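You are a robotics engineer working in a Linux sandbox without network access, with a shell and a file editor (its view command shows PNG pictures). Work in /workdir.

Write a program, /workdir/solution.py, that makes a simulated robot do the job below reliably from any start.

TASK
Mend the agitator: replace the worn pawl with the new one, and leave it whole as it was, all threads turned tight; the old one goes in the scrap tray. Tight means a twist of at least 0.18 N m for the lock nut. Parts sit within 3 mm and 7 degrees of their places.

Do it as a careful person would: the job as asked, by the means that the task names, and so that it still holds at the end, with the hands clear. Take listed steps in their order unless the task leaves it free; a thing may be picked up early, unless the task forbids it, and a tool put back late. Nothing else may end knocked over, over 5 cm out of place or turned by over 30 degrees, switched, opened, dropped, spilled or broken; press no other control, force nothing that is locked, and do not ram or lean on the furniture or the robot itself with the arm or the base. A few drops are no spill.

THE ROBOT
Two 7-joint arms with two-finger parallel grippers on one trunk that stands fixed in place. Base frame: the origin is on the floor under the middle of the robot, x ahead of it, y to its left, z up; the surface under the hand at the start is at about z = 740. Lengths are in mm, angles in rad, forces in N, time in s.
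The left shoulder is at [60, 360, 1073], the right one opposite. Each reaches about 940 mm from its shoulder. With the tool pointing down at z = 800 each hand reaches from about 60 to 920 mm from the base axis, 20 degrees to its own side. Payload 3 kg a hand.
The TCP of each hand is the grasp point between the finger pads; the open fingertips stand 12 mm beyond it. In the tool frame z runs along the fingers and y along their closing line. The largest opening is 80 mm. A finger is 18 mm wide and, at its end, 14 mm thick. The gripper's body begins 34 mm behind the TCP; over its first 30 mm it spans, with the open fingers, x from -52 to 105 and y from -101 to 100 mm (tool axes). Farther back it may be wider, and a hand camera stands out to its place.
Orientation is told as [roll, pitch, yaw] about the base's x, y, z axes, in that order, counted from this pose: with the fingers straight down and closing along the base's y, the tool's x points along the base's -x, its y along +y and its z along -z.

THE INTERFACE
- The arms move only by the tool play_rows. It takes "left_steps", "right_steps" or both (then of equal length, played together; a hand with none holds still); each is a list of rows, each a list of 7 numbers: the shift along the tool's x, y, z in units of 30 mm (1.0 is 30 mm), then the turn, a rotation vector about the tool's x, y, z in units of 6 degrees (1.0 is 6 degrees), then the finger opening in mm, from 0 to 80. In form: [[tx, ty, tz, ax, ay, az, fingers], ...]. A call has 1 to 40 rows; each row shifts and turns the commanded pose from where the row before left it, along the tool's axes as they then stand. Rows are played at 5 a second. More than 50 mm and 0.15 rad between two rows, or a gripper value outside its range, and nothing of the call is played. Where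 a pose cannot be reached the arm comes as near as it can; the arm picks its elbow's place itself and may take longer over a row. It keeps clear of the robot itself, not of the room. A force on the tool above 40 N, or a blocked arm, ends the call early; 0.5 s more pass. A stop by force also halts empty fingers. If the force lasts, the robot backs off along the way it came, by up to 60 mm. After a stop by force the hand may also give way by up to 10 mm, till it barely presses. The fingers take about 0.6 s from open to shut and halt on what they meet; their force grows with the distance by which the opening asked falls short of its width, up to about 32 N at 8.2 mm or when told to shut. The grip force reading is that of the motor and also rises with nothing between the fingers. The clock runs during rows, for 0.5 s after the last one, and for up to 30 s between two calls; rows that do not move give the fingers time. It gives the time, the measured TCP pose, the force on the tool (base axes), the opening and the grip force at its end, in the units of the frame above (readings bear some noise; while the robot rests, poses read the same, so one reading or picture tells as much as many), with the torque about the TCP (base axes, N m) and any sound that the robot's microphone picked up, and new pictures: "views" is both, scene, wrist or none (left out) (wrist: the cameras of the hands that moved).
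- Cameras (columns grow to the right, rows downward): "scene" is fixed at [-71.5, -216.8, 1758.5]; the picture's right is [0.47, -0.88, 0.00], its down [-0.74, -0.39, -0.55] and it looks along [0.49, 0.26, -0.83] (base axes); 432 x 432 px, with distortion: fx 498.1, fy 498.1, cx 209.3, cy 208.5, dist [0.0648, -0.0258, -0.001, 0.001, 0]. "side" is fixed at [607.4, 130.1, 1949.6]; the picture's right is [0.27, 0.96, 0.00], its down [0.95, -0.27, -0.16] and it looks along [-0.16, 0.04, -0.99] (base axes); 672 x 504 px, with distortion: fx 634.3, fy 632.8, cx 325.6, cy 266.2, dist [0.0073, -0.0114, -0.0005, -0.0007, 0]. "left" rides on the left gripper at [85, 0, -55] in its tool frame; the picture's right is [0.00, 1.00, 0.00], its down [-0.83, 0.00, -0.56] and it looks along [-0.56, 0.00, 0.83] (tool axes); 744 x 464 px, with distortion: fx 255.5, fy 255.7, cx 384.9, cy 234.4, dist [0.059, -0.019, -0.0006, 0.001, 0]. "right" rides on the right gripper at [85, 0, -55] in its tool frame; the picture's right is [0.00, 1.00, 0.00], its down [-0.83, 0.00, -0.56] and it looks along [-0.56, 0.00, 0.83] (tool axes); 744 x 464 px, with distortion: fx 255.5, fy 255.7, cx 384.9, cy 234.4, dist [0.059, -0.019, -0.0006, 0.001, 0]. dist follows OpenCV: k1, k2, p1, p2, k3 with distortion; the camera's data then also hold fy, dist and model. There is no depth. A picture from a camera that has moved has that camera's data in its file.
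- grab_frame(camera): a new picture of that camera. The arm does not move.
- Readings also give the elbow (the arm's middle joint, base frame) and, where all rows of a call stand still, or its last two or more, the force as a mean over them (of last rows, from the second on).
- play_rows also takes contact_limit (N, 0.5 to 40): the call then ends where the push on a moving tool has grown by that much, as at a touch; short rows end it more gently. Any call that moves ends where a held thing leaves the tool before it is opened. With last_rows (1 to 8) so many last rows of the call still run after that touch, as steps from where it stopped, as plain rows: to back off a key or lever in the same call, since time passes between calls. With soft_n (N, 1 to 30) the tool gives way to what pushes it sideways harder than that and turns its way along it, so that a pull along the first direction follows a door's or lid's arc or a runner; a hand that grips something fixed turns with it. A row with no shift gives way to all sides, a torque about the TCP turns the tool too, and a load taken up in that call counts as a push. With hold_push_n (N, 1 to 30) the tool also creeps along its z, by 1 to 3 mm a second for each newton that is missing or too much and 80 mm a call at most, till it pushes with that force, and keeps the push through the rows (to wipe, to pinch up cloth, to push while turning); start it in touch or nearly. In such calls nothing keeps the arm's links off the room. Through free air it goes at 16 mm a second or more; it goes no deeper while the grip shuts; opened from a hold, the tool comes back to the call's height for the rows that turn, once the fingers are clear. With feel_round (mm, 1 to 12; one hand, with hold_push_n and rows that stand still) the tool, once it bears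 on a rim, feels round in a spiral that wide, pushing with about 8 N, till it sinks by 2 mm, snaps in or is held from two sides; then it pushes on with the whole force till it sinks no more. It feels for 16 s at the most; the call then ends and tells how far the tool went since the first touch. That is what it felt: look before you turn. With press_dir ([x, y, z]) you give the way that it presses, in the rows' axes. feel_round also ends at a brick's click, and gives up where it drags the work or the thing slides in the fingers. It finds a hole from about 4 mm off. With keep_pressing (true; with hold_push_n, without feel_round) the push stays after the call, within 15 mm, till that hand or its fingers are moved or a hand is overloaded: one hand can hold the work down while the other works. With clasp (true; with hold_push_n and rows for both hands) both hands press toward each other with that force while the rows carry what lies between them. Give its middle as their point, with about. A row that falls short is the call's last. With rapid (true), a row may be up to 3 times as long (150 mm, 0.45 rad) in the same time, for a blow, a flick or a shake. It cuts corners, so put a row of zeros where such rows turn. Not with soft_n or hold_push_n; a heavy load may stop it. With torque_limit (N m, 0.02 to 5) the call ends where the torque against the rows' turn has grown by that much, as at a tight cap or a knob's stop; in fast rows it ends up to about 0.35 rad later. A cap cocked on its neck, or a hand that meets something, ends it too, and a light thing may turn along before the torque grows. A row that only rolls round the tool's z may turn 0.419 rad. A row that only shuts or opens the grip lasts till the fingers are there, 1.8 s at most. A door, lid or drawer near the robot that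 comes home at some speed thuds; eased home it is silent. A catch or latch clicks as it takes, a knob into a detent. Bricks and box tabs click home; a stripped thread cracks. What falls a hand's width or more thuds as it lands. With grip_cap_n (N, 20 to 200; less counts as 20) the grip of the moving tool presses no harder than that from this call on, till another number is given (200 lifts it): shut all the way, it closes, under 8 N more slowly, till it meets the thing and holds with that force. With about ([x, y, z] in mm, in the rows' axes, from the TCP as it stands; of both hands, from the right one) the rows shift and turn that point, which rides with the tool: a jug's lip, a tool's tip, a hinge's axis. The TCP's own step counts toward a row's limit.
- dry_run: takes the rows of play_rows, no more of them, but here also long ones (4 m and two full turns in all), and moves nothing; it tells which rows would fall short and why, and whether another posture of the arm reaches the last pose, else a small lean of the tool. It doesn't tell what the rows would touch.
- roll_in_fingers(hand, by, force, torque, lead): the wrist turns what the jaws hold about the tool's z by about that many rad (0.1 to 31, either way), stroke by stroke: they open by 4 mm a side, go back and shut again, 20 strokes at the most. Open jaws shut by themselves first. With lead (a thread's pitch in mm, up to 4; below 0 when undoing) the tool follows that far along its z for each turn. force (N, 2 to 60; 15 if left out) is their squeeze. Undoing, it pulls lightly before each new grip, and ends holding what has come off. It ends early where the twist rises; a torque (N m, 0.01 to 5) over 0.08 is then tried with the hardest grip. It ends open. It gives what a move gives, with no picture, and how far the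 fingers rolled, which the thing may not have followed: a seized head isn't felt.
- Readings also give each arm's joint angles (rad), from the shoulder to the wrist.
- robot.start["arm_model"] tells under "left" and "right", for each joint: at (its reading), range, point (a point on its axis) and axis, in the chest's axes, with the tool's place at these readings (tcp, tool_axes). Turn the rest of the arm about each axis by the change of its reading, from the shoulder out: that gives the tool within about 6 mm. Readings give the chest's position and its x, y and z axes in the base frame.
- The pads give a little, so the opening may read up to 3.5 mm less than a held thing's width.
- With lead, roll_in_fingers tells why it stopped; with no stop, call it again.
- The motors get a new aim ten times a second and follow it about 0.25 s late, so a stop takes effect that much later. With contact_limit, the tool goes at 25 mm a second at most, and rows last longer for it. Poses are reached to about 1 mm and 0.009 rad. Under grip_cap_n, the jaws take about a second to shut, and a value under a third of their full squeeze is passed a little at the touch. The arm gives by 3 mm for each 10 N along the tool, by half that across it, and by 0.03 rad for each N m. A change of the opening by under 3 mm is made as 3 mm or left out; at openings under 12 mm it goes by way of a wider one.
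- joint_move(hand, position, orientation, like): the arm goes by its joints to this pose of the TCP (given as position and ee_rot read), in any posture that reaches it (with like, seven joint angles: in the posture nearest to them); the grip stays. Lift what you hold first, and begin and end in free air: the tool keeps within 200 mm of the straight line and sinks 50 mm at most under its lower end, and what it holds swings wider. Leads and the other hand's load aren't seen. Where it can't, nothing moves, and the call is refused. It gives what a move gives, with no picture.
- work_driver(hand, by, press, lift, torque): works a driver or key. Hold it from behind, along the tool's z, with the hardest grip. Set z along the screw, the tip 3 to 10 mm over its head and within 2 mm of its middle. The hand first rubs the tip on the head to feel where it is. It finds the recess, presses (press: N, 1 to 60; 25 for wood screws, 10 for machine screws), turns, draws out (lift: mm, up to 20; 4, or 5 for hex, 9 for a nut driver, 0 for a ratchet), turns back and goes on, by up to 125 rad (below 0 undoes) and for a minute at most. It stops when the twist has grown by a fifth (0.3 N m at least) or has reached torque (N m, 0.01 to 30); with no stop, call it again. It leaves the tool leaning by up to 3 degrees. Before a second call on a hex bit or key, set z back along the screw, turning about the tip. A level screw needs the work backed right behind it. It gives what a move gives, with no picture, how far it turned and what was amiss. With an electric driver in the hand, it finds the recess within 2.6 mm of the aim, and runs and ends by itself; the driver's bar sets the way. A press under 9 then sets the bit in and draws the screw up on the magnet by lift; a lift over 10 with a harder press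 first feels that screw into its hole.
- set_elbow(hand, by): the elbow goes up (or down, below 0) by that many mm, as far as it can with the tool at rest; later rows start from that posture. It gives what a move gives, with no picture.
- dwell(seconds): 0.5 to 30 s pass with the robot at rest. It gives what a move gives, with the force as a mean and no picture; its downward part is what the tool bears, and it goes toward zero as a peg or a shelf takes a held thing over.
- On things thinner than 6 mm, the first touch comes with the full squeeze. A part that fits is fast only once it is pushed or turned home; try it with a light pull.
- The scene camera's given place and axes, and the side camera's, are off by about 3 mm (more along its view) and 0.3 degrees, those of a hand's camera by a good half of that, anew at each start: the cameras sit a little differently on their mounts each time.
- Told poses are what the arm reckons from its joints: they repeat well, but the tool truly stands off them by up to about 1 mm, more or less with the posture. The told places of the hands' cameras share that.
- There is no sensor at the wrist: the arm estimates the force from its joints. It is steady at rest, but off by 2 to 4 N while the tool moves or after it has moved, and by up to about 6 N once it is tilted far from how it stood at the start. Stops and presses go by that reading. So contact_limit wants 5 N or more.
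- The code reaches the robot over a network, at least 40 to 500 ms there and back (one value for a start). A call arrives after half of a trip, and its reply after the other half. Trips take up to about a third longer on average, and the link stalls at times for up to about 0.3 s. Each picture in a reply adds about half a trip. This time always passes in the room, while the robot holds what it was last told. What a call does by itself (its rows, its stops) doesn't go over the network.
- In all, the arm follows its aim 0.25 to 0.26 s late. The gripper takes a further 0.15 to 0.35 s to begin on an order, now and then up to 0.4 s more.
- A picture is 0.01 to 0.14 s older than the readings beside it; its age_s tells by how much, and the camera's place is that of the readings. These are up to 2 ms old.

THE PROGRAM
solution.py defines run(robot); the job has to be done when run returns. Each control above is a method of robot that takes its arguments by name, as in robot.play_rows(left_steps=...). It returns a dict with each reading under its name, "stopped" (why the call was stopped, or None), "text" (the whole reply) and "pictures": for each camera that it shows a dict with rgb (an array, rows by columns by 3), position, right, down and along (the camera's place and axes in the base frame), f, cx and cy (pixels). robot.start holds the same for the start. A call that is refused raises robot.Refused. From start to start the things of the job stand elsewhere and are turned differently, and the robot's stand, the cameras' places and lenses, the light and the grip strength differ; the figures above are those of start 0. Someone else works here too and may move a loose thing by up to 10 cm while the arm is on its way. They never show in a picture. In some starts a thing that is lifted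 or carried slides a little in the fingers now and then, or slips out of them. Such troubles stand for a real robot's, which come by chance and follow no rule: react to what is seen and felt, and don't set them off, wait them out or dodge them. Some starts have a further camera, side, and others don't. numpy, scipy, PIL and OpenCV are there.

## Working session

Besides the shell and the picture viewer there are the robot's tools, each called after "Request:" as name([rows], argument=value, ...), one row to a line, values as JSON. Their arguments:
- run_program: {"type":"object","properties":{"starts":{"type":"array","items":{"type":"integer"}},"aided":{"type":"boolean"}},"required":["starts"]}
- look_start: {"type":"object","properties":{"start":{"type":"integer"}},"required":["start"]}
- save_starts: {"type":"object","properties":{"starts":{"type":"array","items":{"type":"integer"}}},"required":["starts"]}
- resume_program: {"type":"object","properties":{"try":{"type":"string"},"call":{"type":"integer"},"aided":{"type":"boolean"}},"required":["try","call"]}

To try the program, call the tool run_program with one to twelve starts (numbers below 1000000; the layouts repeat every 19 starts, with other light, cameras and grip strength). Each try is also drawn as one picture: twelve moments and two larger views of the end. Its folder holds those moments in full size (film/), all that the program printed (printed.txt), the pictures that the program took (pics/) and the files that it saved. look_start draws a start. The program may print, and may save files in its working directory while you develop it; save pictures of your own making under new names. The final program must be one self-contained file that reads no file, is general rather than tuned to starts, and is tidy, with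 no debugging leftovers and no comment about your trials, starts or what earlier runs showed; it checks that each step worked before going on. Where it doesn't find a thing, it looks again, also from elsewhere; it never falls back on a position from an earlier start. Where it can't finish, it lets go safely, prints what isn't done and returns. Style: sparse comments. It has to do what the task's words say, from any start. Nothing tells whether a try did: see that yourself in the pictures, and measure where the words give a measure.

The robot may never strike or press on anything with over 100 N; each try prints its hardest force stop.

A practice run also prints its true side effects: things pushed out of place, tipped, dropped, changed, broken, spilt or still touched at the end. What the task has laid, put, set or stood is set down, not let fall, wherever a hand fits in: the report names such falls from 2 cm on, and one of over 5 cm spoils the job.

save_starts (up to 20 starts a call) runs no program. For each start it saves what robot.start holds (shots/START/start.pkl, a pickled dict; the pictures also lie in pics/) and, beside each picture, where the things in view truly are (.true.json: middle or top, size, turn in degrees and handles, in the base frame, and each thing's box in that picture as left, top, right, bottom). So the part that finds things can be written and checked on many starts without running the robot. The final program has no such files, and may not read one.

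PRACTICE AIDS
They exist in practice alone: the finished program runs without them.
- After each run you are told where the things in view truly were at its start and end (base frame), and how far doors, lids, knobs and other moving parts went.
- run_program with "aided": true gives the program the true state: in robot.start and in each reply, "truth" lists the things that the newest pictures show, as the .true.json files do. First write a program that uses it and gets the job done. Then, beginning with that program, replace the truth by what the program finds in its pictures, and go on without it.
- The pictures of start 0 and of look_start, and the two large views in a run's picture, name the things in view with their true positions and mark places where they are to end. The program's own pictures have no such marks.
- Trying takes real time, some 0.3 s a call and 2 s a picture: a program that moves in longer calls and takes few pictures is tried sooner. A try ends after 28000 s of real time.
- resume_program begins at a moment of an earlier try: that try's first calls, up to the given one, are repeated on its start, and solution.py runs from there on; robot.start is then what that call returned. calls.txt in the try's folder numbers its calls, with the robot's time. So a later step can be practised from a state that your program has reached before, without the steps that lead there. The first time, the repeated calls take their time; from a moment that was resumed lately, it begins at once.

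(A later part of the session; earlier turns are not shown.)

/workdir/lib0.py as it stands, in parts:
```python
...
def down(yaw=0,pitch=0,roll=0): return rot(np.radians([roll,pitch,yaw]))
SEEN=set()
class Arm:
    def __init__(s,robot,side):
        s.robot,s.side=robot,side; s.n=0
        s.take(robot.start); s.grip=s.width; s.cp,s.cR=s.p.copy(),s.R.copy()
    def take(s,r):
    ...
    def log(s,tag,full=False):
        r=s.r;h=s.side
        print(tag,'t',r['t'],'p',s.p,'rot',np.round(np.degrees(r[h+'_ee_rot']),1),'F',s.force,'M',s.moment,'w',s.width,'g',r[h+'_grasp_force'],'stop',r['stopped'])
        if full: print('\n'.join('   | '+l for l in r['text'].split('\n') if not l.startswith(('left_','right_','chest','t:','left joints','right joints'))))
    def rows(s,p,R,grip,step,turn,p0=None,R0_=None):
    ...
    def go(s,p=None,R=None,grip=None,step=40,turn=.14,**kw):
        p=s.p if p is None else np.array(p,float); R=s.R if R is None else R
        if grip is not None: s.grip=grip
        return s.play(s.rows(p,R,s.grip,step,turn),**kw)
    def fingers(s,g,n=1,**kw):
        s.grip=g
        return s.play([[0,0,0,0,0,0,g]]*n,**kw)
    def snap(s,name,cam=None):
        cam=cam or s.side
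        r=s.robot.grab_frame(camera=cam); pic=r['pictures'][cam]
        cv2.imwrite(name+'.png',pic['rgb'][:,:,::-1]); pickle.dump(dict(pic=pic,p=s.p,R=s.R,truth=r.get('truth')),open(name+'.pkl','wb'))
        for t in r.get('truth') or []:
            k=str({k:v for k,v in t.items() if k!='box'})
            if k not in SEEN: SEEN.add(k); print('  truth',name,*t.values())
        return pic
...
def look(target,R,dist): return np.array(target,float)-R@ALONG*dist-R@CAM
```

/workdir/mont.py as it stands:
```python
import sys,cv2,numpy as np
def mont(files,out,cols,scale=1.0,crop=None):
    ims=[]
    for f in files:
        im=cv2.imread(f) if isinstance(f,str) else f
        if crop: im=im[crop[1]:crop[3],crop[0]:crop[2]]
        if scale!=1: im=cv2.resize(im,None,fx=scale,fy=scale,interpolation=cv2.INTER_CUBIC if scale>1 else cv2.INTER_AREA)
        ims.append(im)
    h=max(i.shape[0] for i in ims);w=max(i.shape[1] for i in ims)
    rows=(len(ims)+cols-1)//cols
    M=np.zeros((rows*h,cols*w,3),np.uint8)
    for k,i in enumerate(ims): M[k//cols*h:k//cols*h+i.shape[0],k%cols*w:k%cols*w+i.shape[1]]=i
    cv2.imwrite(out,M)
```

Request:
run_program(starts=[1,2,3,7,8,10,12,17], aided=true)

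```text
start 1: the program ran to its end; ended at 255 s after 36 calls; force stops 0; side effects: none; picture: runs/007_start1/film.png
truly, at the start (base frame, mm): new pawl middle [565.0, -59.0, 748.0], turned 7.0 degrees; agitator auger middle [660.0, 160.0, 883.0], turned -90.0 degrees; softener cap middle [660.0, 160.0, 952.0], turned -90.0 degrees; scrap tray top [861.0, -110.0, 744.0], turned -67.0 degrees
truly, at the end (base frame, mm): new pawl middle [565.0, -59.0, 748.0], turned 7.0 degrees; ratchet pawl middle [660.0, 134.0, 858.0], turned -90.0 degrees; ratchet pawl middle [686.0, 160.0, 858.0], turned 0.0 degrees; ratchet pawl middle [660.0, 186.0, 858.0], turned 90.0 degrees; pawl retainer middle [660.0, 160.0, 877.0], turned -90.0 degrees; agitator auger middle [640.0, 440.0, 786.0], turned -90.0 degrees; lock nut middle [590.0, 560.0, 748.0], turned -90.0 degrees; softener cap middle [680.0, 561.0, 770.0], turned -90.0 degrees; worn pawl middle [634.0, 160.0, 858.0], turned -180.0 degrees; scrap tray top [861.0, -110.0, 744.0], turned -67.0 degrees; agitator base middle [660.0, 160.0, 847.0], turned -90.0 degrees; scrap tray middle [861.0, -110.0, 754.0], turned -67.0 degrees
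A [660. 160.   0.]
pull t 7.7 p [660.3 159.5 980.6] rot [0. 0. 0.] F [-2.1  0.  -2.3] M [-0.02 -0.01 -0.05] w 57.4 g 36.5 stop None
   | head pan, tilt: [0.098, 0.812]
   | heard: pop
roll t 89.5 p [659.9 160.2 945.9] rot [ 0.6 -0.4 90.2] F [-1.   0.9  0.9] M [ 0.04 -0.04 -0.18] w 45.4 g 0.1 stop None
   | head pan, tilt: [0.098, 0.812]
   | fingers rolled: -14.137
   | strokes: 6
roll t 152.7 p [659.9 160.6 948.4] rot [-0.1  0.  89.8] F [-1.2  0.4 -2. ] M [-0.04 -0.15 -0.29] w 45.3 g 0.2 stop None
   | head pan, tilt: [0.098, 0.812]
   | fingers rolled: -12.566
   | strokes: 5
roll t 213.6 p [660.1 160.1 955.8] rot [ 0.3  0.7 90. ] F [-0.7  1.5 -0.4] M [-0.03  0.05 -0.01] w 29.3 g 28.0 stop it has come off its thread and is still held
   | head pan, tilt: [0.098, 0.812]
   | fingers rolled: -12.566
   | strokes: 5
   | stopped: it has come off its thread and is still held
  truth e0 new pawl [565.0, -59.0, 748.0] [12.0, 22.0, 17.0] 7.0 0 [740.0, 757.0]
  truth e0 ratchet pawl [660.0, 134.0, 858.0] [12.0, 22.0, 17.0] -90.0 0 [850.0, 867.0]
  truth e0 ratchet pawl [686.0, 160.0, 858.0] [12.0, 22.0, 17.0] 0.0 0 [850.0, 867.0]
  truth e0 ratchet pawl [660.0, 186.0, 858.0] [12.0, 22.0, 17.0] 90.0 0 [850.0, 867.0]
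  truth e0 pawl retainer [660.0, 160.0, 877.0] [58.0, 55.0, 20.0] -90.0 0 [867.0, 887.0]
  truth e0 agitator auger [640.0, 440.0, 786.0] [112.0, 112.0, 92.0] -90.0 0 [740.0, 832.0]
  truth e0 softener cap [680.0, 561.0, 770.0] [58.0, 56.0, 61.0] -90.0 0 [740.0, 801.0]
  truth e0 worn pawl [634.0, 160.0, 858.0] [12.0, 22.0, 17.0] -180.0 0 [850.0, 867.0]
  truth e0 scrap tray [861.0, -110.0, 744.0] [106.0, 76.0] -67.0
  truth e0 agitator base [660.0, 160.0, 847.0] [230.0, 230.0, 213.0] -90.0 0 [740.0, 953.0]
  truth e0 scrap tray [861.0, -110.0, 754.0] [120.0, 90.0, 28.0] -67.0 0 [740.0, 768.0]
  truth e1 lock nut [590.0, 560.0, 748.0] [30.0, 29.0, 16.0] -90.0 0 [740.0, 756.0]
end t 254.4 p [ 660.3  160.7 1000.3] rot [ 0.1 -0.1  0.1] F [-0.5  1.5 -1.1] M [-0.1   0.02 -0.17] w 79.6 g 0.1 stop None

start 2: the program ran to its end; ended at 248 s after 36 calls; force stops 0; side effects: none; picture: runs/007_start2/film.png
truly, at the start (base frame, mm): new pawl middle [460.0, 172.0, 748.0], turned -27.0 degrees; agitator auger middle [660.0, 260.0, 883.0], turned -90.0 degrees; softener cap middle [660.0, 260.0, 952.0], turned -90.0 degrees; scrap tray top [684.0, 23.0, 744.0], turned -17.0 degrees; scrap tray middle [684.0, 23.0, 754.0], turned -17.0 degrees
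truly, at the end (base frame, mm): new pawl middle [460.0, 172.0, 748.0], turned -27.0 degrees; ratchet pawl middle [660.0, 234.0, 858.0], turned -90.0 degrees; ratchet pawl middle [686.0, 260.0, 858.0], turned 0.0 degrees; ratchet pawl middle [660.0, 286.0, 858.0], turned 90.0 degrees; pawl retainer middle [660.0, 260.0, 877.0], turned -90.0 degrees; agitator auger middle [640.0, 539.0, 786.0], turned -90.0 degrees; lock nut middle [591.0, 660.0, 748.0], turned -90.0 degrees; softener cap middle [680.0, 660.0, 770.0], turned -90.0 degrees; worn pawl middle [634.0, 260.0, 858.0], turned -180.0 degrees; scrap tray top [684.0, 23.0, 744.0], turned -17.0 degrees; agitator base middle [660.0, 260.0, 847.0], turned -90.0 degrees; scrap tray middle [684.0, 23.0, 754.0], turned -17.0 degrees
A [660. 260.   0.]
pull t 8.3 p [660.4 258.8 981.7] rot [0. 0. 0.] F [ 1.1  1.9 -3.8] M [-0.39  0.29 -0.18] w 57.4 g 31.0 stop None
   | heard: pop
roll t 90.7 p [660.  260.2 945.7] rot [-1.000e-01 -2.000e-01  1.143e+02] F [-0.5  1.3 -1.7] M [-0.16  0.16 -0.2 ] w 45.2 g 0.0 stop None
   | fingers rolled: -14.661
   | strokes: 6
roll t 165.4 p [660.2 260.5 949.1] rot [ 0.5  0.5 95.1] F [-0.8 -0.4  0.5] M [-0.12  0.16 -0.07] w 45.2 g 0.1 stop None
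   | fingers rolled: -15.359
   | strokes: 6
roll t 210.6 p [659.7 260.7 956. ] rot [-0.1  0.6 95.4] F [-0.8 -0.7 -0.3] M [ 0.06  0.09 -0.28] w 29.2 g 30.9 stop it has come off its thread and is still held
   | fingers rolled: -9.425
   | strokes: 4
   | stopped: it has come off its thread and is still held
  truth e0 new pawl [460.0, 172.0, 748.0] [12.0, 22.0, 17.0] -27.0 0 [740.0, 757.0]
  truth e0 ratchet pawl [660.0, 234.0, 858.0] [12.0, 22.0, 17.0] -90.0 0 [850.0, 867.0]
  truth e0 ratchet pawl [686.0, 260.0, 858.0] [12.0, 22.0, 17.0] 0.0 0 [850.0, 867.0]
  truth e0 ratchet pawl [660.0, 286.0, 858.0] [12.0, 22.0, 17.0] 90.0 0 [850.0, 867.0]
  truth e0 pawl retainer [660.0, 260.0, 877.0] [58.0, 55.0, 20.0] -90.0 0 [867.0, 887.0]
  truth e0 agitator auger [640.0, 539.0, 786.0] [112.0, 112.0, 92.0] -90.0 0 [740.0, 832.0]
  truth e0 softener cap [680.0, 660.0, 770.0] [58.0, 56.0, 61.0] -90.0 0 [740.0, 801.0]
  truth e0 worn pawl [634.0, 260.0, 858.0] [12.0, 22.0, 17.0] -180.0 0 [850.0, 867.0]
  truth e0 scrap tray [684.0, 23.0, 744.0] [106.0, 76.0] -17.0
  truth e0 agitator base [660.0, 260.0, 847.0] [230.0, 230.0, 213.0] -90.0 0 [740.0, 953.0]
  truth e0 scrap tray [684.0, 23.0, 754.0] [120.0, 90.0, 28.0] -17.0 0 [740.0, 768.0]
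  truth e1 lock nut [591.0, 660.0, 748.0] [30.0, 29.0, 16.0] -90.0 0 [740.0, 756.0]
end t 247.6 p [ 659.2  259.7 1000.4] rot [-0.1 -0.7  0.1] F [ 0.5  1.9 -1.3] M [-0.24  0.36  0.  ] w 79.6 g 0.1 stop None

start 3: the program ran to its end; ended at 250 s after 36 calls; force stops 0; side effects: none; picture: runs/007_start3/film.png
truly, at the start (base frame, mm): new pawl middle [575.0, 1.0, 748.0], turned 112.0 degrees; agitator auger middle [560.0, 160.0, 883.0], turned -90.0 degrees; softener cap middle [560.0, 160.0, 952.0], turned -90.0 degrees; scrap tray top [503.0, -96.0, 744.0], turned -84.0 degrees; scrap tray middle [503.0, -96.0, 754.0], turned -84.0 degrees
truly, at the end (base frame, mm): 
A [560. 160.   0.]
pull t 7.2 p [560.2 160.3 980.5] rot [0. 0. 0.] F [ 0.3 -1.5 -1.2] M [ 0.01 -0.07 -0.15] w 57.5 g 33.3 stop None
   | heard: pop
roll t 87.5 p [559.9 160.3 946.3] rot [ 0.7 -0.1 70.6] F [-0.1  0.  -1. ] M [-0.14 -0.08  0.06] w 45.2 g 0.0 stop None
   | fingers rolled: -13.788
   | strokes: 5
roll t 162.4 p [559.8 160.9 948.9] rot [-0.1 -0.2 70.6] F [-0.2 -1.2 -0.7] M [ 0.05 -0.02  0.03] w 45.2 g 0.2 stop None
   | fingers rolled: -15.708
   | strokes: 6
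roll t 207.7 p [559.8 161.6 955.3] rot [ 0.4  0.  70.7] F [-1.6 -0.4 -0.1] M [-0.08 -0.31 -0.09] w 29.2 g 32.8 stop it has come off its thread and is still held
   | fingers rolled: -9.425
   | strokes: 4
   | stopped: it has come off its thread and is still held
end t 249.7 p [560.1 160.7 999.4] rot [ 0.1 -0.6  0.1] F [ 0.   0.1 -0.2] M [-0.01 -0.08 -0.01] w 79.7 g 0.1 stop None

start 7: the program ran to its end; ended at 249 s after 36 calls; force stops 0; side effects: none; picture: runs/007_start7/film.png
truly, at the start (base frame, mm): new pawl middle [593.0, -22.0, 748.0], turned -7.0 degrees; agitator auger middle [660.0, 310.0, 883.0], turned -90.0 degrees; softener cap middle [660.0, 310.0, 952.0], turned -90.0 degrees; scrap tray top [727.0, 94.0, 744.0], turned -60.0 degrees
truly, at the end (base frame, mm): new pawl middle [593.0, -22.0, 748.0], turned -7.0 degrees; ratchet pawl middle [660.0, 284.0, 858.0], turned -90.0 degrees; ratchet pawl middle [686.0, 310.0, 858.0], turned 0.0 degrees; ratchet pawl middle [660.0, 336.0, 858.0], turned 90.0 degrees; pawl retainer middle [660.0, 310.0, 877.0], turned -90.0 degrees; agitator auger middle [639.0, 590.0, 786.0], turned -90.0 degrees; lock nut middle [590.0, 711.0, 748.0], turned -91.0 degrees; softener cap middle [679.0, 711.0, 770.0], turned -90.0 degrees; worn pawl middle [634.0, 310.0, 858.0], turned 180.0 degrees; scrap tray top [727.0, 94.0, 744.0], turned -60.0 degrees; agitator base middle [660.0, 310.0, 847.0], turned -90.0 degrees; scrap tray middle [727.0, 94.0, 754.0], turned -60.0 degrees
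A [660. 310.   0.]
pull t 7.0 p [661.5 310.1 980.5] rot [0. 0. 0.] F [ 1.7 -0.2 -1.1] M [ 0.01  0.23 -0.04] w 57.4 g 36.7 stop None
   | heard: pop
roll t 88.2 p [660.  309.8 946.1] rot [-1.000e-01  5.000e-01  1.004e+02] F [0.5 1.3 0. ] M [-0.13 -0.03  0.04] w 45.3 g 0.0 stop None
   | fingers rolled: -14.312
   | strokes: 6
roll t 150.9 p [660.1 309.6 947.9] rot [ -0.2   0.3 100.9] F [2.5 0.5 0.1] M [-0.16  0.3  -0.02] w 45.3 g 0.0 stop None
   | fingers rolled: -12.566
   | strokes: 5
roll t 211.3 p [660.3 310.1 955.4] rot [  0.   -0.3 101.2] F [ 0.6 -0.4  0.6] M [ 0.05  0.01 -0.11] w 29.3 g 27.5 stop it has come off its thread and is still held
   | fingers rolled: -12.566
   | strokes: 5
   | stopped: it has come off its thread and is still held
  truth e0 new pawl [593.0, -22.0, 748.0] [12.0, 22.0, 17.0] -7.0 0 [740.0, 757.0]
  truth e0 ratchet pawl [660.0, 284.0, 858.0] [12.0, 22.0, 17.0] -90.0 0 [850.0, 867.0]
  truth e0 ratchet pawl [686.0, 310.0, 858.0] [12.0, 22.0, 17.0] 0.0 0 [850.0, 867.0]
  truth e0 ratchet pawl [660.0, 336.0, 858.0] [12.0, 22.0, 17.0] 90.0 0 [850.0, 867.0]
  truth e0 pawl retainer [660.0, 310.0, 877.0] [58.0, 55.0, 20.0] -90.0 0 [867.0, 887.0]
  truth e0 agitator auger [639.0, 590.0, 786.0] [112.0, 112.0, 92.0] -90.0 0 [740.0, 832.0]
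  truth e0 softener cap [679.0, 711.0, 770.0] [58.0, 56.0, 61.0] -90.0 0 [740.0, 801.0]
  truth e0 worn pawl [634.0, 310.0, 858.0] [12.0, 22.0, 17.0] 180.0 0 [850.0, 867.0]
  truth e0 scrap tray [727.0, 94.0, 744.0] [106.0, 76.0] -60.0
  truth e0 agitator base [660.0, 310.0, 847.0] [230.0, 230.0, 213.0] -90.0 0 [740.0, 953.0]
  truth e0 scrap tray [727.0, 94.0, 754.0] [120.0, 90.0, 28.0] -60.0 0 [740.0, 768.0]
  truth e1 lock nut [590.0, 711.0, 748.0] [30.0, 29.0, 16.0] -91.0 0 [740.0, 756.0]
end t 248.9 p [659.5 309.6 998.4] rot [-0.5 -0.3  0.1] F [ 0.9  0.3 -1.2] M [-0.1  -0.13 -0.03] w 79.6 g 0.1 stop None

start 8: the program ran to its end; ended at 261 s after 36 calls; force stops 1, the hardest at 40 N; side effects: none; picture: runs/007_start8/film.png
truly, at the start (base frame, mm): new pawl middle [820.0, 2.0, 748.0], turned -148.0 degrees; agitator auger middle [760.0, 210.0, 883.0], turned -90.0 degrees; softener cap middle [760.0, 210.0, 952.0], turned -90.0 degrees; scrap tray top [706.0, -110.0, 744.0], turned -147.0 degrees
truly, at the end (base frame, mm): new pawl middle [820.0, 2.0, 748.0], turned -148.0 degrees; ratchet pawl middle [760.0, 184.0, 858.0], turned -90.0 degrees; ratchet pawl middle [760.0, 236.0, 858.0], turned 90.0 degrees; pawl retainer middle [760.0, 210.0, 877.0], turned -90.0 degrees; agitator auger middle [741.0, 491.0, 786.0], turned -90.0 degrees; lock nut middle [689.0, 610.0, 748.0], turned -90.0 degrees; softener cap middle [779.0, 608.0, 770.0], turned -90.0 degrees; worn pawl middle [734.0, 210.0, 858.0], turned 180.0 degrees; scrap tray top [706.0, -110.0, 744.0], turned -147.0 degrees; agitator base middle [760.0, 210.0, 847.0], turned -90.0 degrees; scrap tray middle [706.0, -110.0, 754.0], turned -147.0 degrees
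A [760. 210.   0.]
pull t 9.8 p [760.4 210.3 980.2] rot [-0.1 -0.1 -0.1] F [ 1.2 -1.3  0.2] M [0.16 0.02 0.01] w 56.8 g 32.0 stop None
   | heard: pop
roll t 92.3 p [760.2 209.5 944.9] rot [-9.000e-01  1.000e-01  1.006e+02] F [ 0.5 -0.2  1.5] M [0.07 0.01 0.03] w 45.2 g 0.0 stop None
   | stops so far: 1, the hardest at 40 N
   | fingers rolled: -14.312
   | strokes: 6
roll t 168.9 p [760.4 209.6 948. ] rot [-5.000e-01  1.000e-01  1.013e+02] F [-0.1 -0.9  0.3] M [ 0.05 -0.03  0.14] w 45.2 g 0.1 stop None
   | stops so far: 1, the hardest at 40 N
   | fingers rolled: -15.708
   | strokes: 6
roll t 215.0 p [760.5 209.9 954.8] rot [ 0.000e+00 -1.000e-01  1.013e+02] F [ 0.1 -0.2 -0.3] M [ 0.19 -0.07  0.07] w 29.2 g 32.3 stop it has come off its thread and is still held
   | stops so far: 1, the hardest at 40 N
   | fingers rolled: -9.425
   | strokes: 4
   | stopped: it has come off its thread and is still held
  truth e0 new pawl [820.0, 2.0, 748.0] [12.0, 22.0, 17.0] -148.0 0 [740.0, 757.0]
  truth e0 ratchet pawl [760.0, 184.0, 858.0] [12.0, 22.0, 17.0] -90.0 0 [850.0, 867.0]
  truth e0 ratchet pawl [786.0, 210.0, 858.0] [12.0, 22.0, 17.0] 0.0 0 [850.0, 867.0]
  truth e0 ratchet pawl [760.0, 236.0, 858.0] [12.0, 22.0, 17.0] 90.0 0 [850.0, 867.0]
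  truth e0 pawl retainer [760.0, 210.0, 877.0] [58.0, 55.0, 20.0] -90.0 0 [867.0, 887.0]
  truth e0 agitator auger [741.0, 491.0, 786.0] [112.0, 112.0, 92.0] -90.0 0 [740.0, 832.0]
  truth e0 softener cap [779.0, 608.0, 770.0] [58.0, 56.0, 61.0] -90.0 0 [740.0, 801.0]
  truth e0 worn pawl [734.0, 210.0, 858.0] [12.0, 22.0, 17.0] 180.0 0 [850.0, 867.0]
  truth e0 scrap tray [706.0, -110.0, 744.0] [106.0, 76.0] -147.0
  truth e0 agitator base [760.0, 210.0, 847.0] [230.0, 230.0, 213.0] -90.0 0 [740.0, 953.0]
  truth e0 leaflet [1058.0, 513.0, 873.0] [420.0, 193.0, 265.0] -89.0 0 [740.0, 1005.0]
  truth e0 scrap tray [706.0, -110.0, 754.0] [120.0, 90.0, 28.0] -147.0 0 [740.0, 768.0]
  truth e1 lock nut [689.0, 610.0, 748.0] [30.0, 29.0, 16.0] -90.0 0 [740.0, 756.0]
end t 260.3 p [ 759.4  211.1 1000.4] rot [ 0.1 -0.2 -0.2] F [ 1.2 -0.1  1.9] M [0.13 0.04 0.08] w 79.6 g 0.0 stop None

start 10: the program crashed; ended at 0 s after 1 calls; force stops 0; side effects: none; picture: runs/007_start10/film.png
truly, at the start (base frame, mm): new pawl middle [573.0, -141.0, 748.0], turned -61.0 degrees; agitator auger middle [760.0, 110.0, 883.0], turned -90.0 degrees; softener cap middle [760.0, 110.0, 952.0], turned -90.0 degrees; scrap tray top [823.0, -106.0, 744.0], turned 166.0 degrees
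truly, at the end (base frame, mm): new pawl middle [573.0, -141.0, 748.0], turned -61.0 degrees; agitator auger middle [760.0, 110.0, 883.0], turned -90.0 degrees; softener cap middle [760.0, 110.0, 952.0], turned -90.0 degrees; scrap tray top [823.0, -106.0, 744.0], turned 166.0 degrees
A [760. 110.   0.]
Traceback (most recent call last):
  File "solution.py", line 58, in run
    L.go(at(1030),down()); L.go(at(965),down(),step=20); L.fingers(45)
    ~~~~^^^^^^^^^^^^^^^^^
  File "solution.py", line 37, in go
    return s.play(s.rows(p,R,s.grip,step,turn),**kw)
           ~~~~~~^^^^^^^^^^^^^^^^^^^^^^^^^^^^^^^^^^^
  File "solution.py", line 31, in play
    r=s.take(s.robot.play_rows(**{s.side+'_steps':rows[i:i+40]},**kw))
             ~~~~~~~~~~~~~~~~~^^^^^^^^^^^^^^^^^^^^^^^^^^^^^^^^^^^^^^^
Refused: 80.1 is not a number from 0 to 80

start 12: the program crashed; ended at 0 s after 1 calls; force stops 0; side effects: none; picture: runs/007_start12/film.png
truly, at the start (base frame, mm): new pawl middle [400.0, 72.0, 748.0], turned -169.0 degrees; agitator auger middle [560.0, 110.0, 883.0], turned -90.0 degrees; softener cap middle [560.0, 110.0, 952.0], turned -90.0 degrees; scrap tray top [561.0, -195.0, 744.0], turned -99.0 degrees; scrap tray middle [561.0, -195.0, 754.0], turned -99.0 degrees; agitator base middle [560.0, 110.0, 847.0], turned -90.0 degrees
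truly, at the end (base frame, mm): new pawl middle [400.0, 72.0, 748.0], turned -169.0 degrees; agitator auger middle [560.0, 110.0, 883.0], turned -90.0 degrees; softener cap middle [560.0, 110.0, 952.0], turned -90.0 degrees; scrap tray top [561.0, -195.0, 744.0], turned -99.0 degrees; scrap tray middle [561.0, -195.0, 754.0], turned -99.0 degrees; agitator base middle [560.0, 110.0, 847.0], turned -90.0 degrees
A [560. 110.   0.]
Traceback (most recent call last):
  File "solution.py", line 58, in run
    L.go(at(1030),down()); L.go(at(965),down(),step=20); L.fingers(45)
    ~~~~^^^^^^^^^^^^^^^^^
  File "solution.py", line 37, in go
    return s.play(s.rows(p,R,s.grip,step,turn),**kw)
           ~~~~~~^^^^^^^^^^^^^^^^^^^^^^^^^^^^^^^^^^^
  File "solution.py", line 31, in play
    r=s.take(s.robot.play_rows(**{s.side+'_steps':rows[i:i+40]},**kw))
             ~~~~~~~~~~~~~~~~~^^^^^^^^^^^^^^^^^^^^^^^^^^^^^^^^^^^^^^^
Refused: 80.1 is not a number from 0 to 80

start 17: the program ran to its end; ended at 261 s after 36 calls; force stops 0; side effects: none; picture: runs/007_start17/film.png
truly, at the start (base frame, mm): new pawl middle [338.0, -19.0, 748.0], turned -95.0 degrees; agitator auger middle [510.0, 160.0, 883.0], turned -90.0 degrees; softener cap middle [510.0, 160.0, 952.0], turned -90.0 degrees; scrap tray top [515.0, -64.0, 744.0], turned -170.0 degrees; scrap tray middle [515.0, -64.0, 754.0], turned -170.0 degrees; leaflet middle [780.0, 552.0, 873.0], turned -83.0 degrees
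truly, at the end (base frame, mm): new pawl middle [338.0, -19.0, 748.0], turned -95.0 degrees; ratchet pawl middle [510.0, 134.0, 858.0], turned -90.0 degrees; ratchet pawl middle [536.0, 160.0, 858.0], turned 0.0 degrees; ratchet pawl middle [510.0, 186.0, 858.0], turned 90.0 degrees; pawl retainer middle [510.0, 160.0, 877.0], turned -90.0 degrees; agitator auger middle [490.0, 440.0, 786.0], turned -90.0 degrees; lock nut middle [440.0, 560.0, 748.0], turned -92.0 degrees; softener cap middle [529.0, 560.0, 770.0], turned -90.0 degrees; worn pawl middle [484.0, 160.0, 858.0], turned 180.0 degrees; scrap tray top [515.0, -64.0, 744.0], turned -170.0 degrees; agitator base middle [510.0, 160.0, 847.0], turned -90.0 degrees; scrap tray middle [515.0, -64.0, 754.0], turned -170.0 degrees
A [510. 160.   0.]
pull t 8.0 p [510.5 160.2 981.3] rot [0. 0. 0.] F [-0.2  1.2 -1.8] M [-0.03 -0.05 -0.18] w 57.5 g 36.9 stop None
   | heard: pop
roll t 92.8 p [509.9 159.8 945.2] rot [ 0.1  0.  70.2] F [0.2 0.3 1.1] M [-0.08 -0.01 -0.24] w 45.3 g 0.0 stop None
   | fingers rolled: -13.788
   | strokes: 5
roll t 155.6 p [510.3 160.5 947.7] rot [-0.5  0.3 70.6] F [ 0.1 -0.4 -0.1] M [-0.05  0.01 -0.22] w 45.3 g 0.1 stop None
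   | fingers rolled: -12.566
   | strokes: 5
roll t 216.8 p [509.5 160.  954.9] rot [-0.2 -0.1 70.6] F [ 0.   0.2 -1. ] M [-0.05  0.01 -0.25] w 29.2 g 27.2 stop it has come off its thread and is still held
   | fingers rolled: -12.566
   | strokes: 5
   | stopped: it has come off its thread and is still held
  truth e0 new pawl [338.0, -19.0, 748.0] [12.0, 22.0, 17.0] -95.0 0 [740.0, 757.0]
  truth e0 ratchet pawl [510.0, 134.0, 858.0] [12.0, 22.0, 17.0] -90.0 0 [850.0, 867.0]
  truth e0 ratchet pawl [536.0, 160.0, 858.0] [12.0, 22.0, 17.0] 0.0 0 [850.0, 867.0]
  truth e0 ratchet pawl [510.0, 186.0, 858.0] [12.0, 22.0, 17.0] 90.0 0 [850.0, 867.0]
  truth e0 pawl retainer [510.0, 160.0, 877.0] [58.0, 55.0, 20.0] -90.0 0 [867.0, 887.0]
  truth e0 agitator auger [490.0, 440.0, 786.0] [112.0, 112.0, 92.0] -90.0 0 [740.0, 832.0]
  truth e0 softener cap [529.0, 560.0, 770.0] [58.0, 56.0, 61.0] -90.0 0 [740.0, 801.0]
  truth e0 worn pawl [484.0, 160.0, 858.0] [12.0, 22.0, 17.0] 180.0 0 [850.0, 867.0]
  truth e0 scrap tray [515.0, -64.0, 744.0] [106.0, 76.0] -170.0
  truth e0 agitator base [510.0, 160.0, 847.0] [230.0, 230.0, 213.0] -90.0 0 [740.0, 953.0]
  truth e0 scrap tray [515.0, -64.0, 754.0] [120.0, 90.0, 28.0] -170.0 0 [740.0, 768.0]
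  truth e1 lock nut [440.0, 560.0, 748.0] [30.0, 29.0, 16.0] -92.0 0 [740.0, 756.0]
end t 260.6 p [509.8 160.2 999.4] rot [-0.1 -0.1  0.1] F [0.7 0.3 0.2] M [-0.04 -0.18 -0.2 ] w 79.6 g 0.0 stop None
```

View /workdir/runs/007_start3/film.png

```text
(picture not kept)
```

```bash
cd /workdir; head -12 runs/007_start8/calls.txt; ls runs/007_start8/film runs/007_start3/; python3 -c "
import pickle
for s in (3,8):
    d=pickle.load(open(f'shots/{s}/start.pkl','rb')); print(d['text'][-400:])
    print(pickle.load(open(f'runs/007_start{s}/e0.pkl','rb'))['truth'] is None)
"
```

```text
1 3.3 s play_rows
2 5.8 s play_rows
3 7.3 s play_rows
4 9.8 s play_rows
5 11.4 s play_rows
6 14.6 s play_rows
7 17.3 s play_rows
8 18.8 s play_rows
9 20.3 s play_rows
10 22.6 s play_rows
11 25.7 s play_rows
12 27.2 s play_rows
runs/007_start3/:
calls.txt
e0.pkl
e0.png
e1.pkl
e1.png
film
film.png
pics
printed.txt
solution.py

runs/007_start8/film:
00_0s.png
01_6s.png
02_11s.png
03_17s.png
04_23s.png
05_29s.png
06_169s.png
07_215s.png
08_227s.png
09_240s.png
10_255s.png
11_261s.png
]
right_position: [625.3, -132.7, 1163.0]
right_ee_rot: [0.0, 0.0, 0.002]
right_force: [0.0, 0.0, -0.1]
right_moment: [-0.01, 0.01, 0.01]
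right_gripper_width: 80.0
right_grasp_force: 0.2
right_joint angles: [0.302, 0.15, 0.087, 1.642, -0.012, 1.351, 0.391]
right_elbow: [180.9, -315.2, 1373.0]
chest position: [0.2, -0.1, 1072.9]
chest axes: [[1.0, 0.0004, 0.0], [-0.0004, 1.0, 0.0], [0.0, 0.0, 1.0]]
False
0, 1396.9]
right_position: [532.0, -107.7, 1187.2]
right_ee_rot: [0.0, 0.0, 0.0]
right_force: [0.0, 0.0, 0.0]
right_moment: [0.01, -0.01, -0.01]
right_gripper_width: 79.9
right_grasp_force: 0.1
right_joint angles: [0.387, -0.089, 0.098, 1.873, 0.009, 1.356, 0.483]
right_elbow: [107.1, -331.9, 1395.1]
chest position: [0.0, 0.1, 1073.0]
chest axes: [[1.0, 0.0, 0.0], [0.0, 1.0, 0.0], [0.0, 0.0, 1.0]]
False
```

```bash
cd /workdir; python3 - <<'E'
s=open('lib0.py').read()
s=s.replace("s.grip=s.width;","s.grip=min(80,s.width);")
s=s.replace("print('  truth',name,*t.values())","print('  truth',name,*t.values(),file=LOG,flush=True)").replace("SEEN=set()","SEEN=set(); LOG=open('truth.txt','w')\nnp.set_printoptions(suppress=True,precision=2)")
s=s.replace("'left joints','right joints'","'left joints','right joints','head pan'")
s+='''
def RX(d): return Rot.from_euler('x',d,degrees=True).as_matrix()
def RY(d): return Rot.from_euler('y',d,degrees=True).as_matrix()
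def RZ(d): return Rot.from_euler('z',d,degrees=True).as_matrix()
'''
open('lib0.py','w').write(s)
E
cat > body.py <<'E'
def run(robot):
    L=Arm(robot,'left'); R=Arm(robot,'right')
    L.go((500,200,1100),down(),grip=30); L.log('L')
    Q=RX(56)@down(90)
    R.go((500,-100,1150),down(90)); R.go(look((500,200,1150),Q,330),Q); R.log('R'); R.snap('h0')
    print(L.p,L.R)
    L.go((500,200,1100),down(45)); R.snap('h1')
    L.go((500,200,1100),down(-90)); R.snap('h2')
    L.go((500,200,1100),down(90)); R.snap('h3')
    L.go((500,200,1100),down(0)); 
    R.go(look((500,200,1120),Q,250),Q); R.log('R'); R.snap('h4')
    L.go((500,200,1100),down(90)); R.snap('h5'); L.log('L')
E
cat lib0.py body.py > solution.py
```

```text
(no output)
```

Request:
run_program(starts=[0], aided=true)

```text
start 0: the program ran to its end; ended at 22 s after 15 calls; force stops 0; side effects: none; picture: runs/008_start0/film.png
truly, at the start (base frame, mm): new pawl middle [352.0, -161.0, 748.0], turned -77.0 degrees; agitator auger middle [460.0, 110.0, 883.0], turned -90.0 degrees; softener cap middle [460.0, 110.0, 952.0], turned -90.0 degrees; scrap tray top [649.0, -118.0, 744.0], turned -112.0 degrees; scrap tray middle [649.0, -118.0, 754.0], turned -112.0 degrees
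truly, at the end (base frame, mm): new pawl middle [352.0, -161.0, 748.0], turned -77.0 degrees; agitator auger middle [460.0, 110.0, 883.0], turned -90.0 degrees; softener cap middle [460.0, 110.0, 952.0], turned -90.0 degrees; scrap tray top [649.0, -118.0, 744.0], turned -112.0 degrees; agitator base middle [460.0, 110.0, 847.0], turned -90.0 degrees; leaflet middle [740.0, 348.0, 873.0], turned -98.0 degrees
L t 1.9 p [ 499.9  199.9 1100.6] rot [0.1 0.1 0.1] F [ 0.  -1.   1.6] M [-0.04  0.13  0.18] w 29.5 g 0.0 stop None
R t 6.8 p [ 500.4  -36.9 1188.5] rot [  0.3 -55.7  89.5] F [ 2.4  2.  -4. ] M [0.34 0.33 0.11] w 80.0 g 0.0 stop None
[ 499.9  199.9 1100.6] [[-1. -0. -0.]
 [-0.  1.  0.]
 [ 0.  0. -1.]]
R t 20.7 p [ 499.7   43.3 1158.1] rot [ -0.4 -55.7  90.2] F [ 1.9  1.8 -3.1] M [0.21 0.47 0.17] w 80.0 g 0.1 stop None
L t 21.8 p [ 500.5  200.  1099.9] rot [ 0.1 -0.4 90.4] F [-0.9 -0.1  0.2] M [ 0.07 -0.08  0.05] w 29.5 g 0.1 stop None
```

```bash
cd /workdir; cat > geo.py <<'E'
import pickle,numpy as np,cv2
def load(f): return pickle.load(open(f,'rb'))
def K(p): return np.array([[p['f'],0,p['cx']],[0,p.get('fy',p['f']),p['cy']],[0,0,1]])
def proj(p,X):
    X=np.asarray(X,float); sh=X.shape[:-1]
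    M=np.array([p['right'],p['down'],p['along']]); c=(X.reshape(-1,3)-p['position'])@M.T
    x,y=c[:,0]/c[:,2],c[:,1]/c[:,2]; k1,k2,p1,p2,k3=p['dist']; r=x*x+y*y; g=1+r*(k1+r*(k2+r*k3))
    return np.stack([p['f']*(x*g+2*p1*x*y+p2*(r+2*x*x))+p['cx'],p['fy']*(y*g+p1*(r+2*y*y)+2*p2*x*y)+p['cy']],-1).reshape(*sh,2)
def ortho(p,o,a,b,ra,rb,s=4,grid=10):
    A,B=np.meshgrid(np.arange(ra[0],ra[1],1/s),np.arange(rb[0],rb[1],1/s))
    X=np.array(o,float)+A[...,None]*np.array(a,float)+B[...,None]*np.array(b,float)
    uv=proj(p,X).astype(np.float32)
    im=cv2.remap(np.ascontiguousarray(p['rgb'][:,:,::-1]),uv[...,0],uv[...,1],cv2.INTER_CUBIC)
    if grid:
        ov=im.copy()
        for g in range(-400,400,grid):
            c=(0,0,255) if g==0 else (255,255,0)
            if ra[0]<=g<ra[1]: x=int((g-ra[0])*s); cv2.line(ov,(x,0),(x,9999),c,1); (g%(2*grid)==0) and cv2.putText(im,str(g),(x-8,10),0,.35,(0,255,255))
            if rb[0]<=g<rb[1]: y=int((g-rb[0])*s); cv2.line(ov,(0,y),(9999,y),c,1); (g%(2*grid)==0) and cv2.putText(im,str(g),(0,y+4),0,.35,(0,255,255))
        im=cv2.addWeighted(im,.75,ov,.25,0)
    return im
E
python3 -c "
from geo import *; from mont import *
R='runs/008_start0/'
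mont([ortho(load(R+n+'.pkl')['pic'],(500,200,1100),(1,0,0),(0,0,-1),(-120,120),(-150,30),3) for n in ('h0','h4','h2','h5')],'v/a.png',2)"
```

```text
(no output)
```

View /workdir/v/a.png

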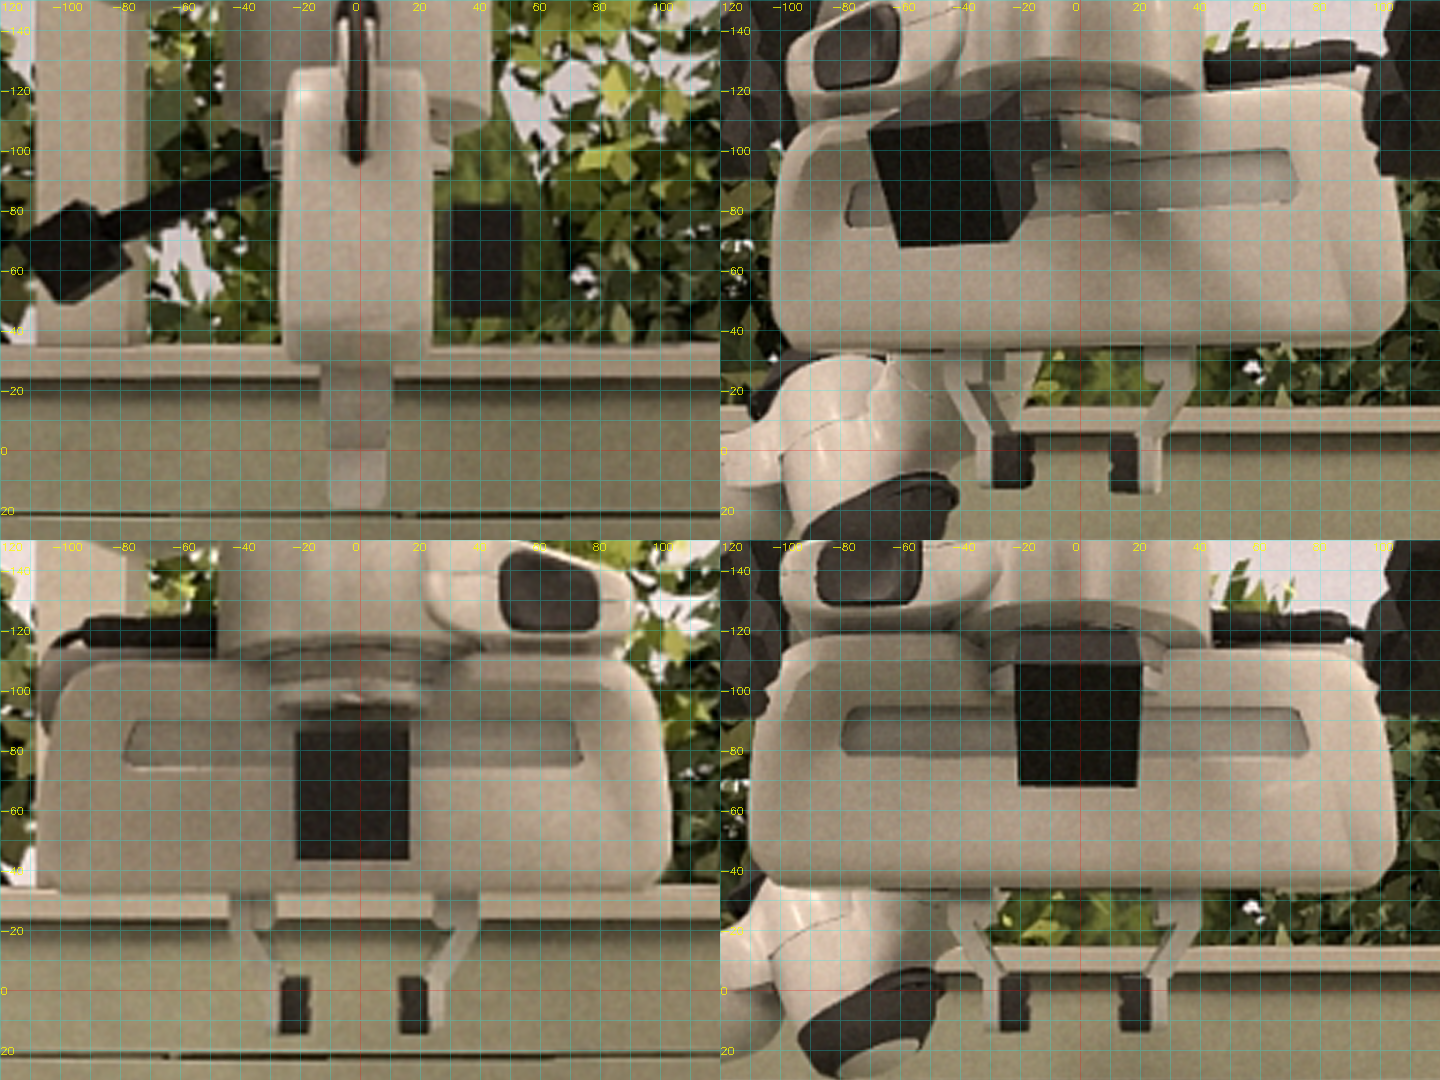

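```bash
cd /workdir; cat > body.py <<'E'
def run(robot):
    L=Arm(robot,'left'); L.grip=50
    A=np.array([460,110,0.])
    def at(z,dx=0,dy=0): return A+[dx,dy,z]
    L.go(at(1020,-40),down()); L.go(at(1020,-40),down(-90)); L.go(at(1020,-40),down(-179)); L.log('turned'); print(L.q)
    B=RY(-43)@down(-180)
    L.go(at(1000,-60),B); L.log('tilt'); print(L.q)
    L.go(at(980,0),B); L.snap('f0')
    L.go(at(980,-50),B); L.go(at(905,-50),B); L.snap('f1')
    L.go(at(895,-3),B,contact_limit=5); L.log('in',True); L.snap('f2')
    L.go(at(887,-3),B,contact_limit=5); L.log('in',True); L.snap('f3')
    L.fingers(10); L.log('grip',True); L.snap('f4')
    L.go(L.p+[0,0,20],step=3,contact_limit=8); L.log('up',True)
    L.go(L.p+[0,0,80],step=5,contact_limit=8); L.log('up',True); L.snap('f5')
    L.go(at(990,-120,180),B); L.go(at(780,-120,180),B); L.go(at(750,-120,180),B,contact_limit=5,step=3); L.log('set',True); L.snap('f6')
    L.fingers(50); L.go(at(800,-120,180),B); L.snap('f7')
    L.go(at(1020,-120,180),B); L.go(at(1020,-40),down(-179)); L.go(at(1020,-40),down(-90)); L.go(at(1020,-40),down())
    L.go(at(965,40),down()); L.snap('f8')
    C=RY(-35)@down()
    L.go(at(965,-50),down()); L.go(at(930,-50),C); L.snap('f9')
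    L.go(at(900,-29),C,grip=36,contact_limit=5); L.log('in',True); L.snap('f10')
    L.go(at(865,-29),C,contact_limit=5,step=3); L.log('in',True); L.snap('f11')
    L.go(L.p+[0,0,1.5]); L.fingers(10); L.log('grip',True); L.snap('f12'); print(L.q)
    L.go(L.p+[0,0,15],step=2,contact_limit=8); L.log('up',True); L.snap('f13')
    L.go(at(930,-50),C); L.snap('f14'); L.go(at(965,-50),down()); L.snap('f15'); L.go(at(965,40),down()); L.snap('f16')
E
cat lib0.py body.py > solution.py
```

```text
(no output)
```

Request:
resume_program(try="006_start0", call=97, aided=true)

```text
start 0: the program ran to its end; ended at 343 s after 49 calls; force stops 0; side effects: ag base was pushed out of place; ag pawl worn is still touched; picture: runs/009_start0/film.png
truly, at the start (base frame, mm): new pawl middle [352.0, -161.0, 748.0], turned -77.0 degrees; agitator auger middle [460.0, 110.0, 883.0], turned -90.0 degrees; softener cap middle [460.0, 110.0, 952.0], turned -90.0 degrees; scrap tray top [649.0, -118.0, 744.0], turned -112.0 degrees; scrap tray middle [649.0, -118.0, 754.0], turned -112.0 degrees
truly, at the end (base frame, mm): new pawl middle [352.0, -161.0, 748.0], turned -77.0 degrees; ratchet pawl middle [488.0, 84.0, 879.0], turned -90.0 degrees; ratchet pawl middle [513.0, 110.0, 873.0], turned 0.0 degrees; ratchet pawl middle [488.0, 136.0, 879.0], turned 90.0 degrees; pawl retainer middle [343.0, 292.0, 750.0], turned -91.0 degrees; agitator auger middle [440.0, 389.0, 786.0], turned -90.0 degrees; lock nut middle [390.0, 510.0, 748.0], turned -92.0 degrees; softener cap middle [480.0, 510.0, 770.0], turned -90.0 degrees; worn pawl middle [491.0, 109.0, 955.0], turned -179.0 degrees; scrap tray top [649.0, -118.0, 744.0], turned -112.0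 degrees; agitator base middle [485.0, 110.0, 867.0], turned -90.0 degrees; scrap tray middle [649.0, -118.0, 754.0], turned -112.0 degrees; leaflet middle [740.0, 348.0, 873.0], turned -98.0 degrees
3 -0.4  1.6] M [0.01 0.22 0.19] w 49.6 g 0.1 stop None
[0.161, -0.461, 0.48, 2.833, -1.126, 0.253, -1.433]
in t 299.6 p [457.8 110.8 894.3] rot [  0.   42.9 179.9] F [-1.9 -0.7  0.6] M [0.01 0.03 0.16] w 49.6 g 0.0 stop None

in t 300.9 p [456.6 109.1 887.3] rot [  0.   42.9 179.9] F [-1.1 -0.3  1.3] M [-0.02  0.07  0.2 ] w 49.6 g 0.0 stop stopped in row 1 (left hand): the force on the tool changed by as much as was asked; the commanded pose now lies on the row's line, as far along as the tool got
   | stopped in row 1 (left hand): the force on the tool changed by as much as was asked; the commanded pose now lies on the row's line, as far along as the tool got
grip t 302.4 p [456.7 110.  887.4] rot [  0.   42.9 179.8] F [-0.8  0.3  0.7] M [-0.04  0.04  0.25] w 21.1 g 31.6 stop None

up t 304.4 p [456.8 110.  906.6] rot [  0.   42.9 179.9] F [-0.1  0.5 -0.4] M [-0.11  0.14  0.04] w 21.1 g 31.9 stop None

up t 308.3 p [456.  110.  987.6] rot [  0.   42.9 179.8] F [-0.1  0.1 -0.3] M [-0.02  0.07  0.15] w 21.1 g 32.0 stop None

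set t 314.4 p [339.6 290.  760.3] rot [  0.1  43.  179.8] F [-1.1  1.1  0.7] M [-0.09  0.    0.11] w 21.1 g 31.8 stop stopped in row 9 (left hand): the force on the tool changed by as much as was asked; the commanded pose now lies on the row's line, as far along as the tool got
   | stopped in row 9 (left hand): the force on the tool changed by as much as was asked; the commanded pose now lies on the row's line, as far along as the tool got
in t 329.4 p [410.6 123.6 933.3] rot [ 11.2 -32.8 -23.6] F [-0.8 -0.5  2.2] M [0.08 0.2  0.26] w 36.1 g 0.0 stop None
   | left hand out of reach, approached as far as the arm can: row 1 (row 1: joint 6, 7 at its end (1 is at the shoulder); short by 8.0 mm and 0.07 rad)
in t 335.1 p [429.6 109.5 870.5] rot [  0.1 -35.2  -0.9] F [-0.9  0.6  1.8] M [-0.01 -0.01  0.16] w 36.1 g 0.1 stop stopped in row 25 (left hand): the force on the tool changed by as much as was asked; the commanded pose now lies on the row's line, as far along as the tool got
   | stopped in row 25 (left hand): the force on the tool changed by as much as was asked; the commanded pose now lies on the row's line, as far along as the tool got
grip t 336.9 p [430.2 109.9 871.3] rot [  0.2 -35.2  -0.9] F [-0.7  0.5  1. ] M [ 0.05 -0.09  0.11] w 21.1 g 31.9 stop None

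[-1.096, -0.648, 1.691, 2.749, -0.85, -0.3, 1.658]
up t 339.2 p [430.2 110.3 887. ] rot [  0.2 -35.2  -1. ] F [-1.9 -1.1 -0.7] M [ 0.08 -0.22  0.11] w 21.1 g 31.9 stop None
```

```bash
cd /workdir; head -4 runs/009_start0/printed.txt; grep -E "base|worn" runs/009_start0/truth.txt; python3 -c "
from mont import *
R='runs/009_start0/'
c=lambda n,b:cv2.imread(R+n+'.png')[b:b+280,234:534]
mont([c('f2',150),c('f4',150),c('f5',150),c('f8',30),c('f10',140),c('f12',170),c('f13',170),c('f14',140)],'v/a.png',4,1.3)"
```

```text
turned t 292.1 p [ 419.9  110.  1019.4] rot [   0.2    0.4 -178.8] F [ 0.4 -0.1  0.2] M [-0.21  0.2   0.05] w 49.6 g 0.1 stop None
[0.716, -0.267, -0.106, 2.506, -0.038, 0.895, -2.484]
tilt t 293.9 p [ 400.7  110.  1000.4] rot [   0.1   42.8 -179.6] F [ 1.3 -0.4  1.6] M [0.01 0.22 0.19] w 49.6 g 0.1 stop None
[0.161, -0.461, 0.48, 2.833, -1.126, 0.253, -1.433]
  truth f0 worn pawl [434.0, 110.0, 858.0] [12.0, 22.0, 17.0] -180.0 0 [850.0, 867.0]
  truth f0 agitator base [460.0, 110.0, 847.0] [230.0, 230.0, 213.0] -90.0 0 [740.0, 953.0]
  truth f12 worn pawl [433.0, 110.0, 859.0] [12.0, 22.0, 17.0] 180.0 0 [850.0, 867.0]
  truth f13 worn pawl [433.0, 110.0, 874.0] [12.0, 22.0, 17.0] 180.0 0 [866.0, 883.0]
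  truth f14 worn pawl [413.0, 110.0, 917.0] [12.0, 22.0, 17.0] -179.0 0 [908.0, 925.0]
  truth f15 worn pawl [406.0, 110.0, 952.0] [12.0, 22.0, 17.0] -180.0 35 [942.0, 963.0]
  truth f16 worn pawl [491.0, 109.0, 955.0] [12.0, 22.0, 17.0] -179.0 32 [944.0, 965.0]
  truth f16 agitator base [485.0, 110.0, 867.0] [230.0, 230.0, 213.0] -90.0 12 [739.0, 996.0]
```

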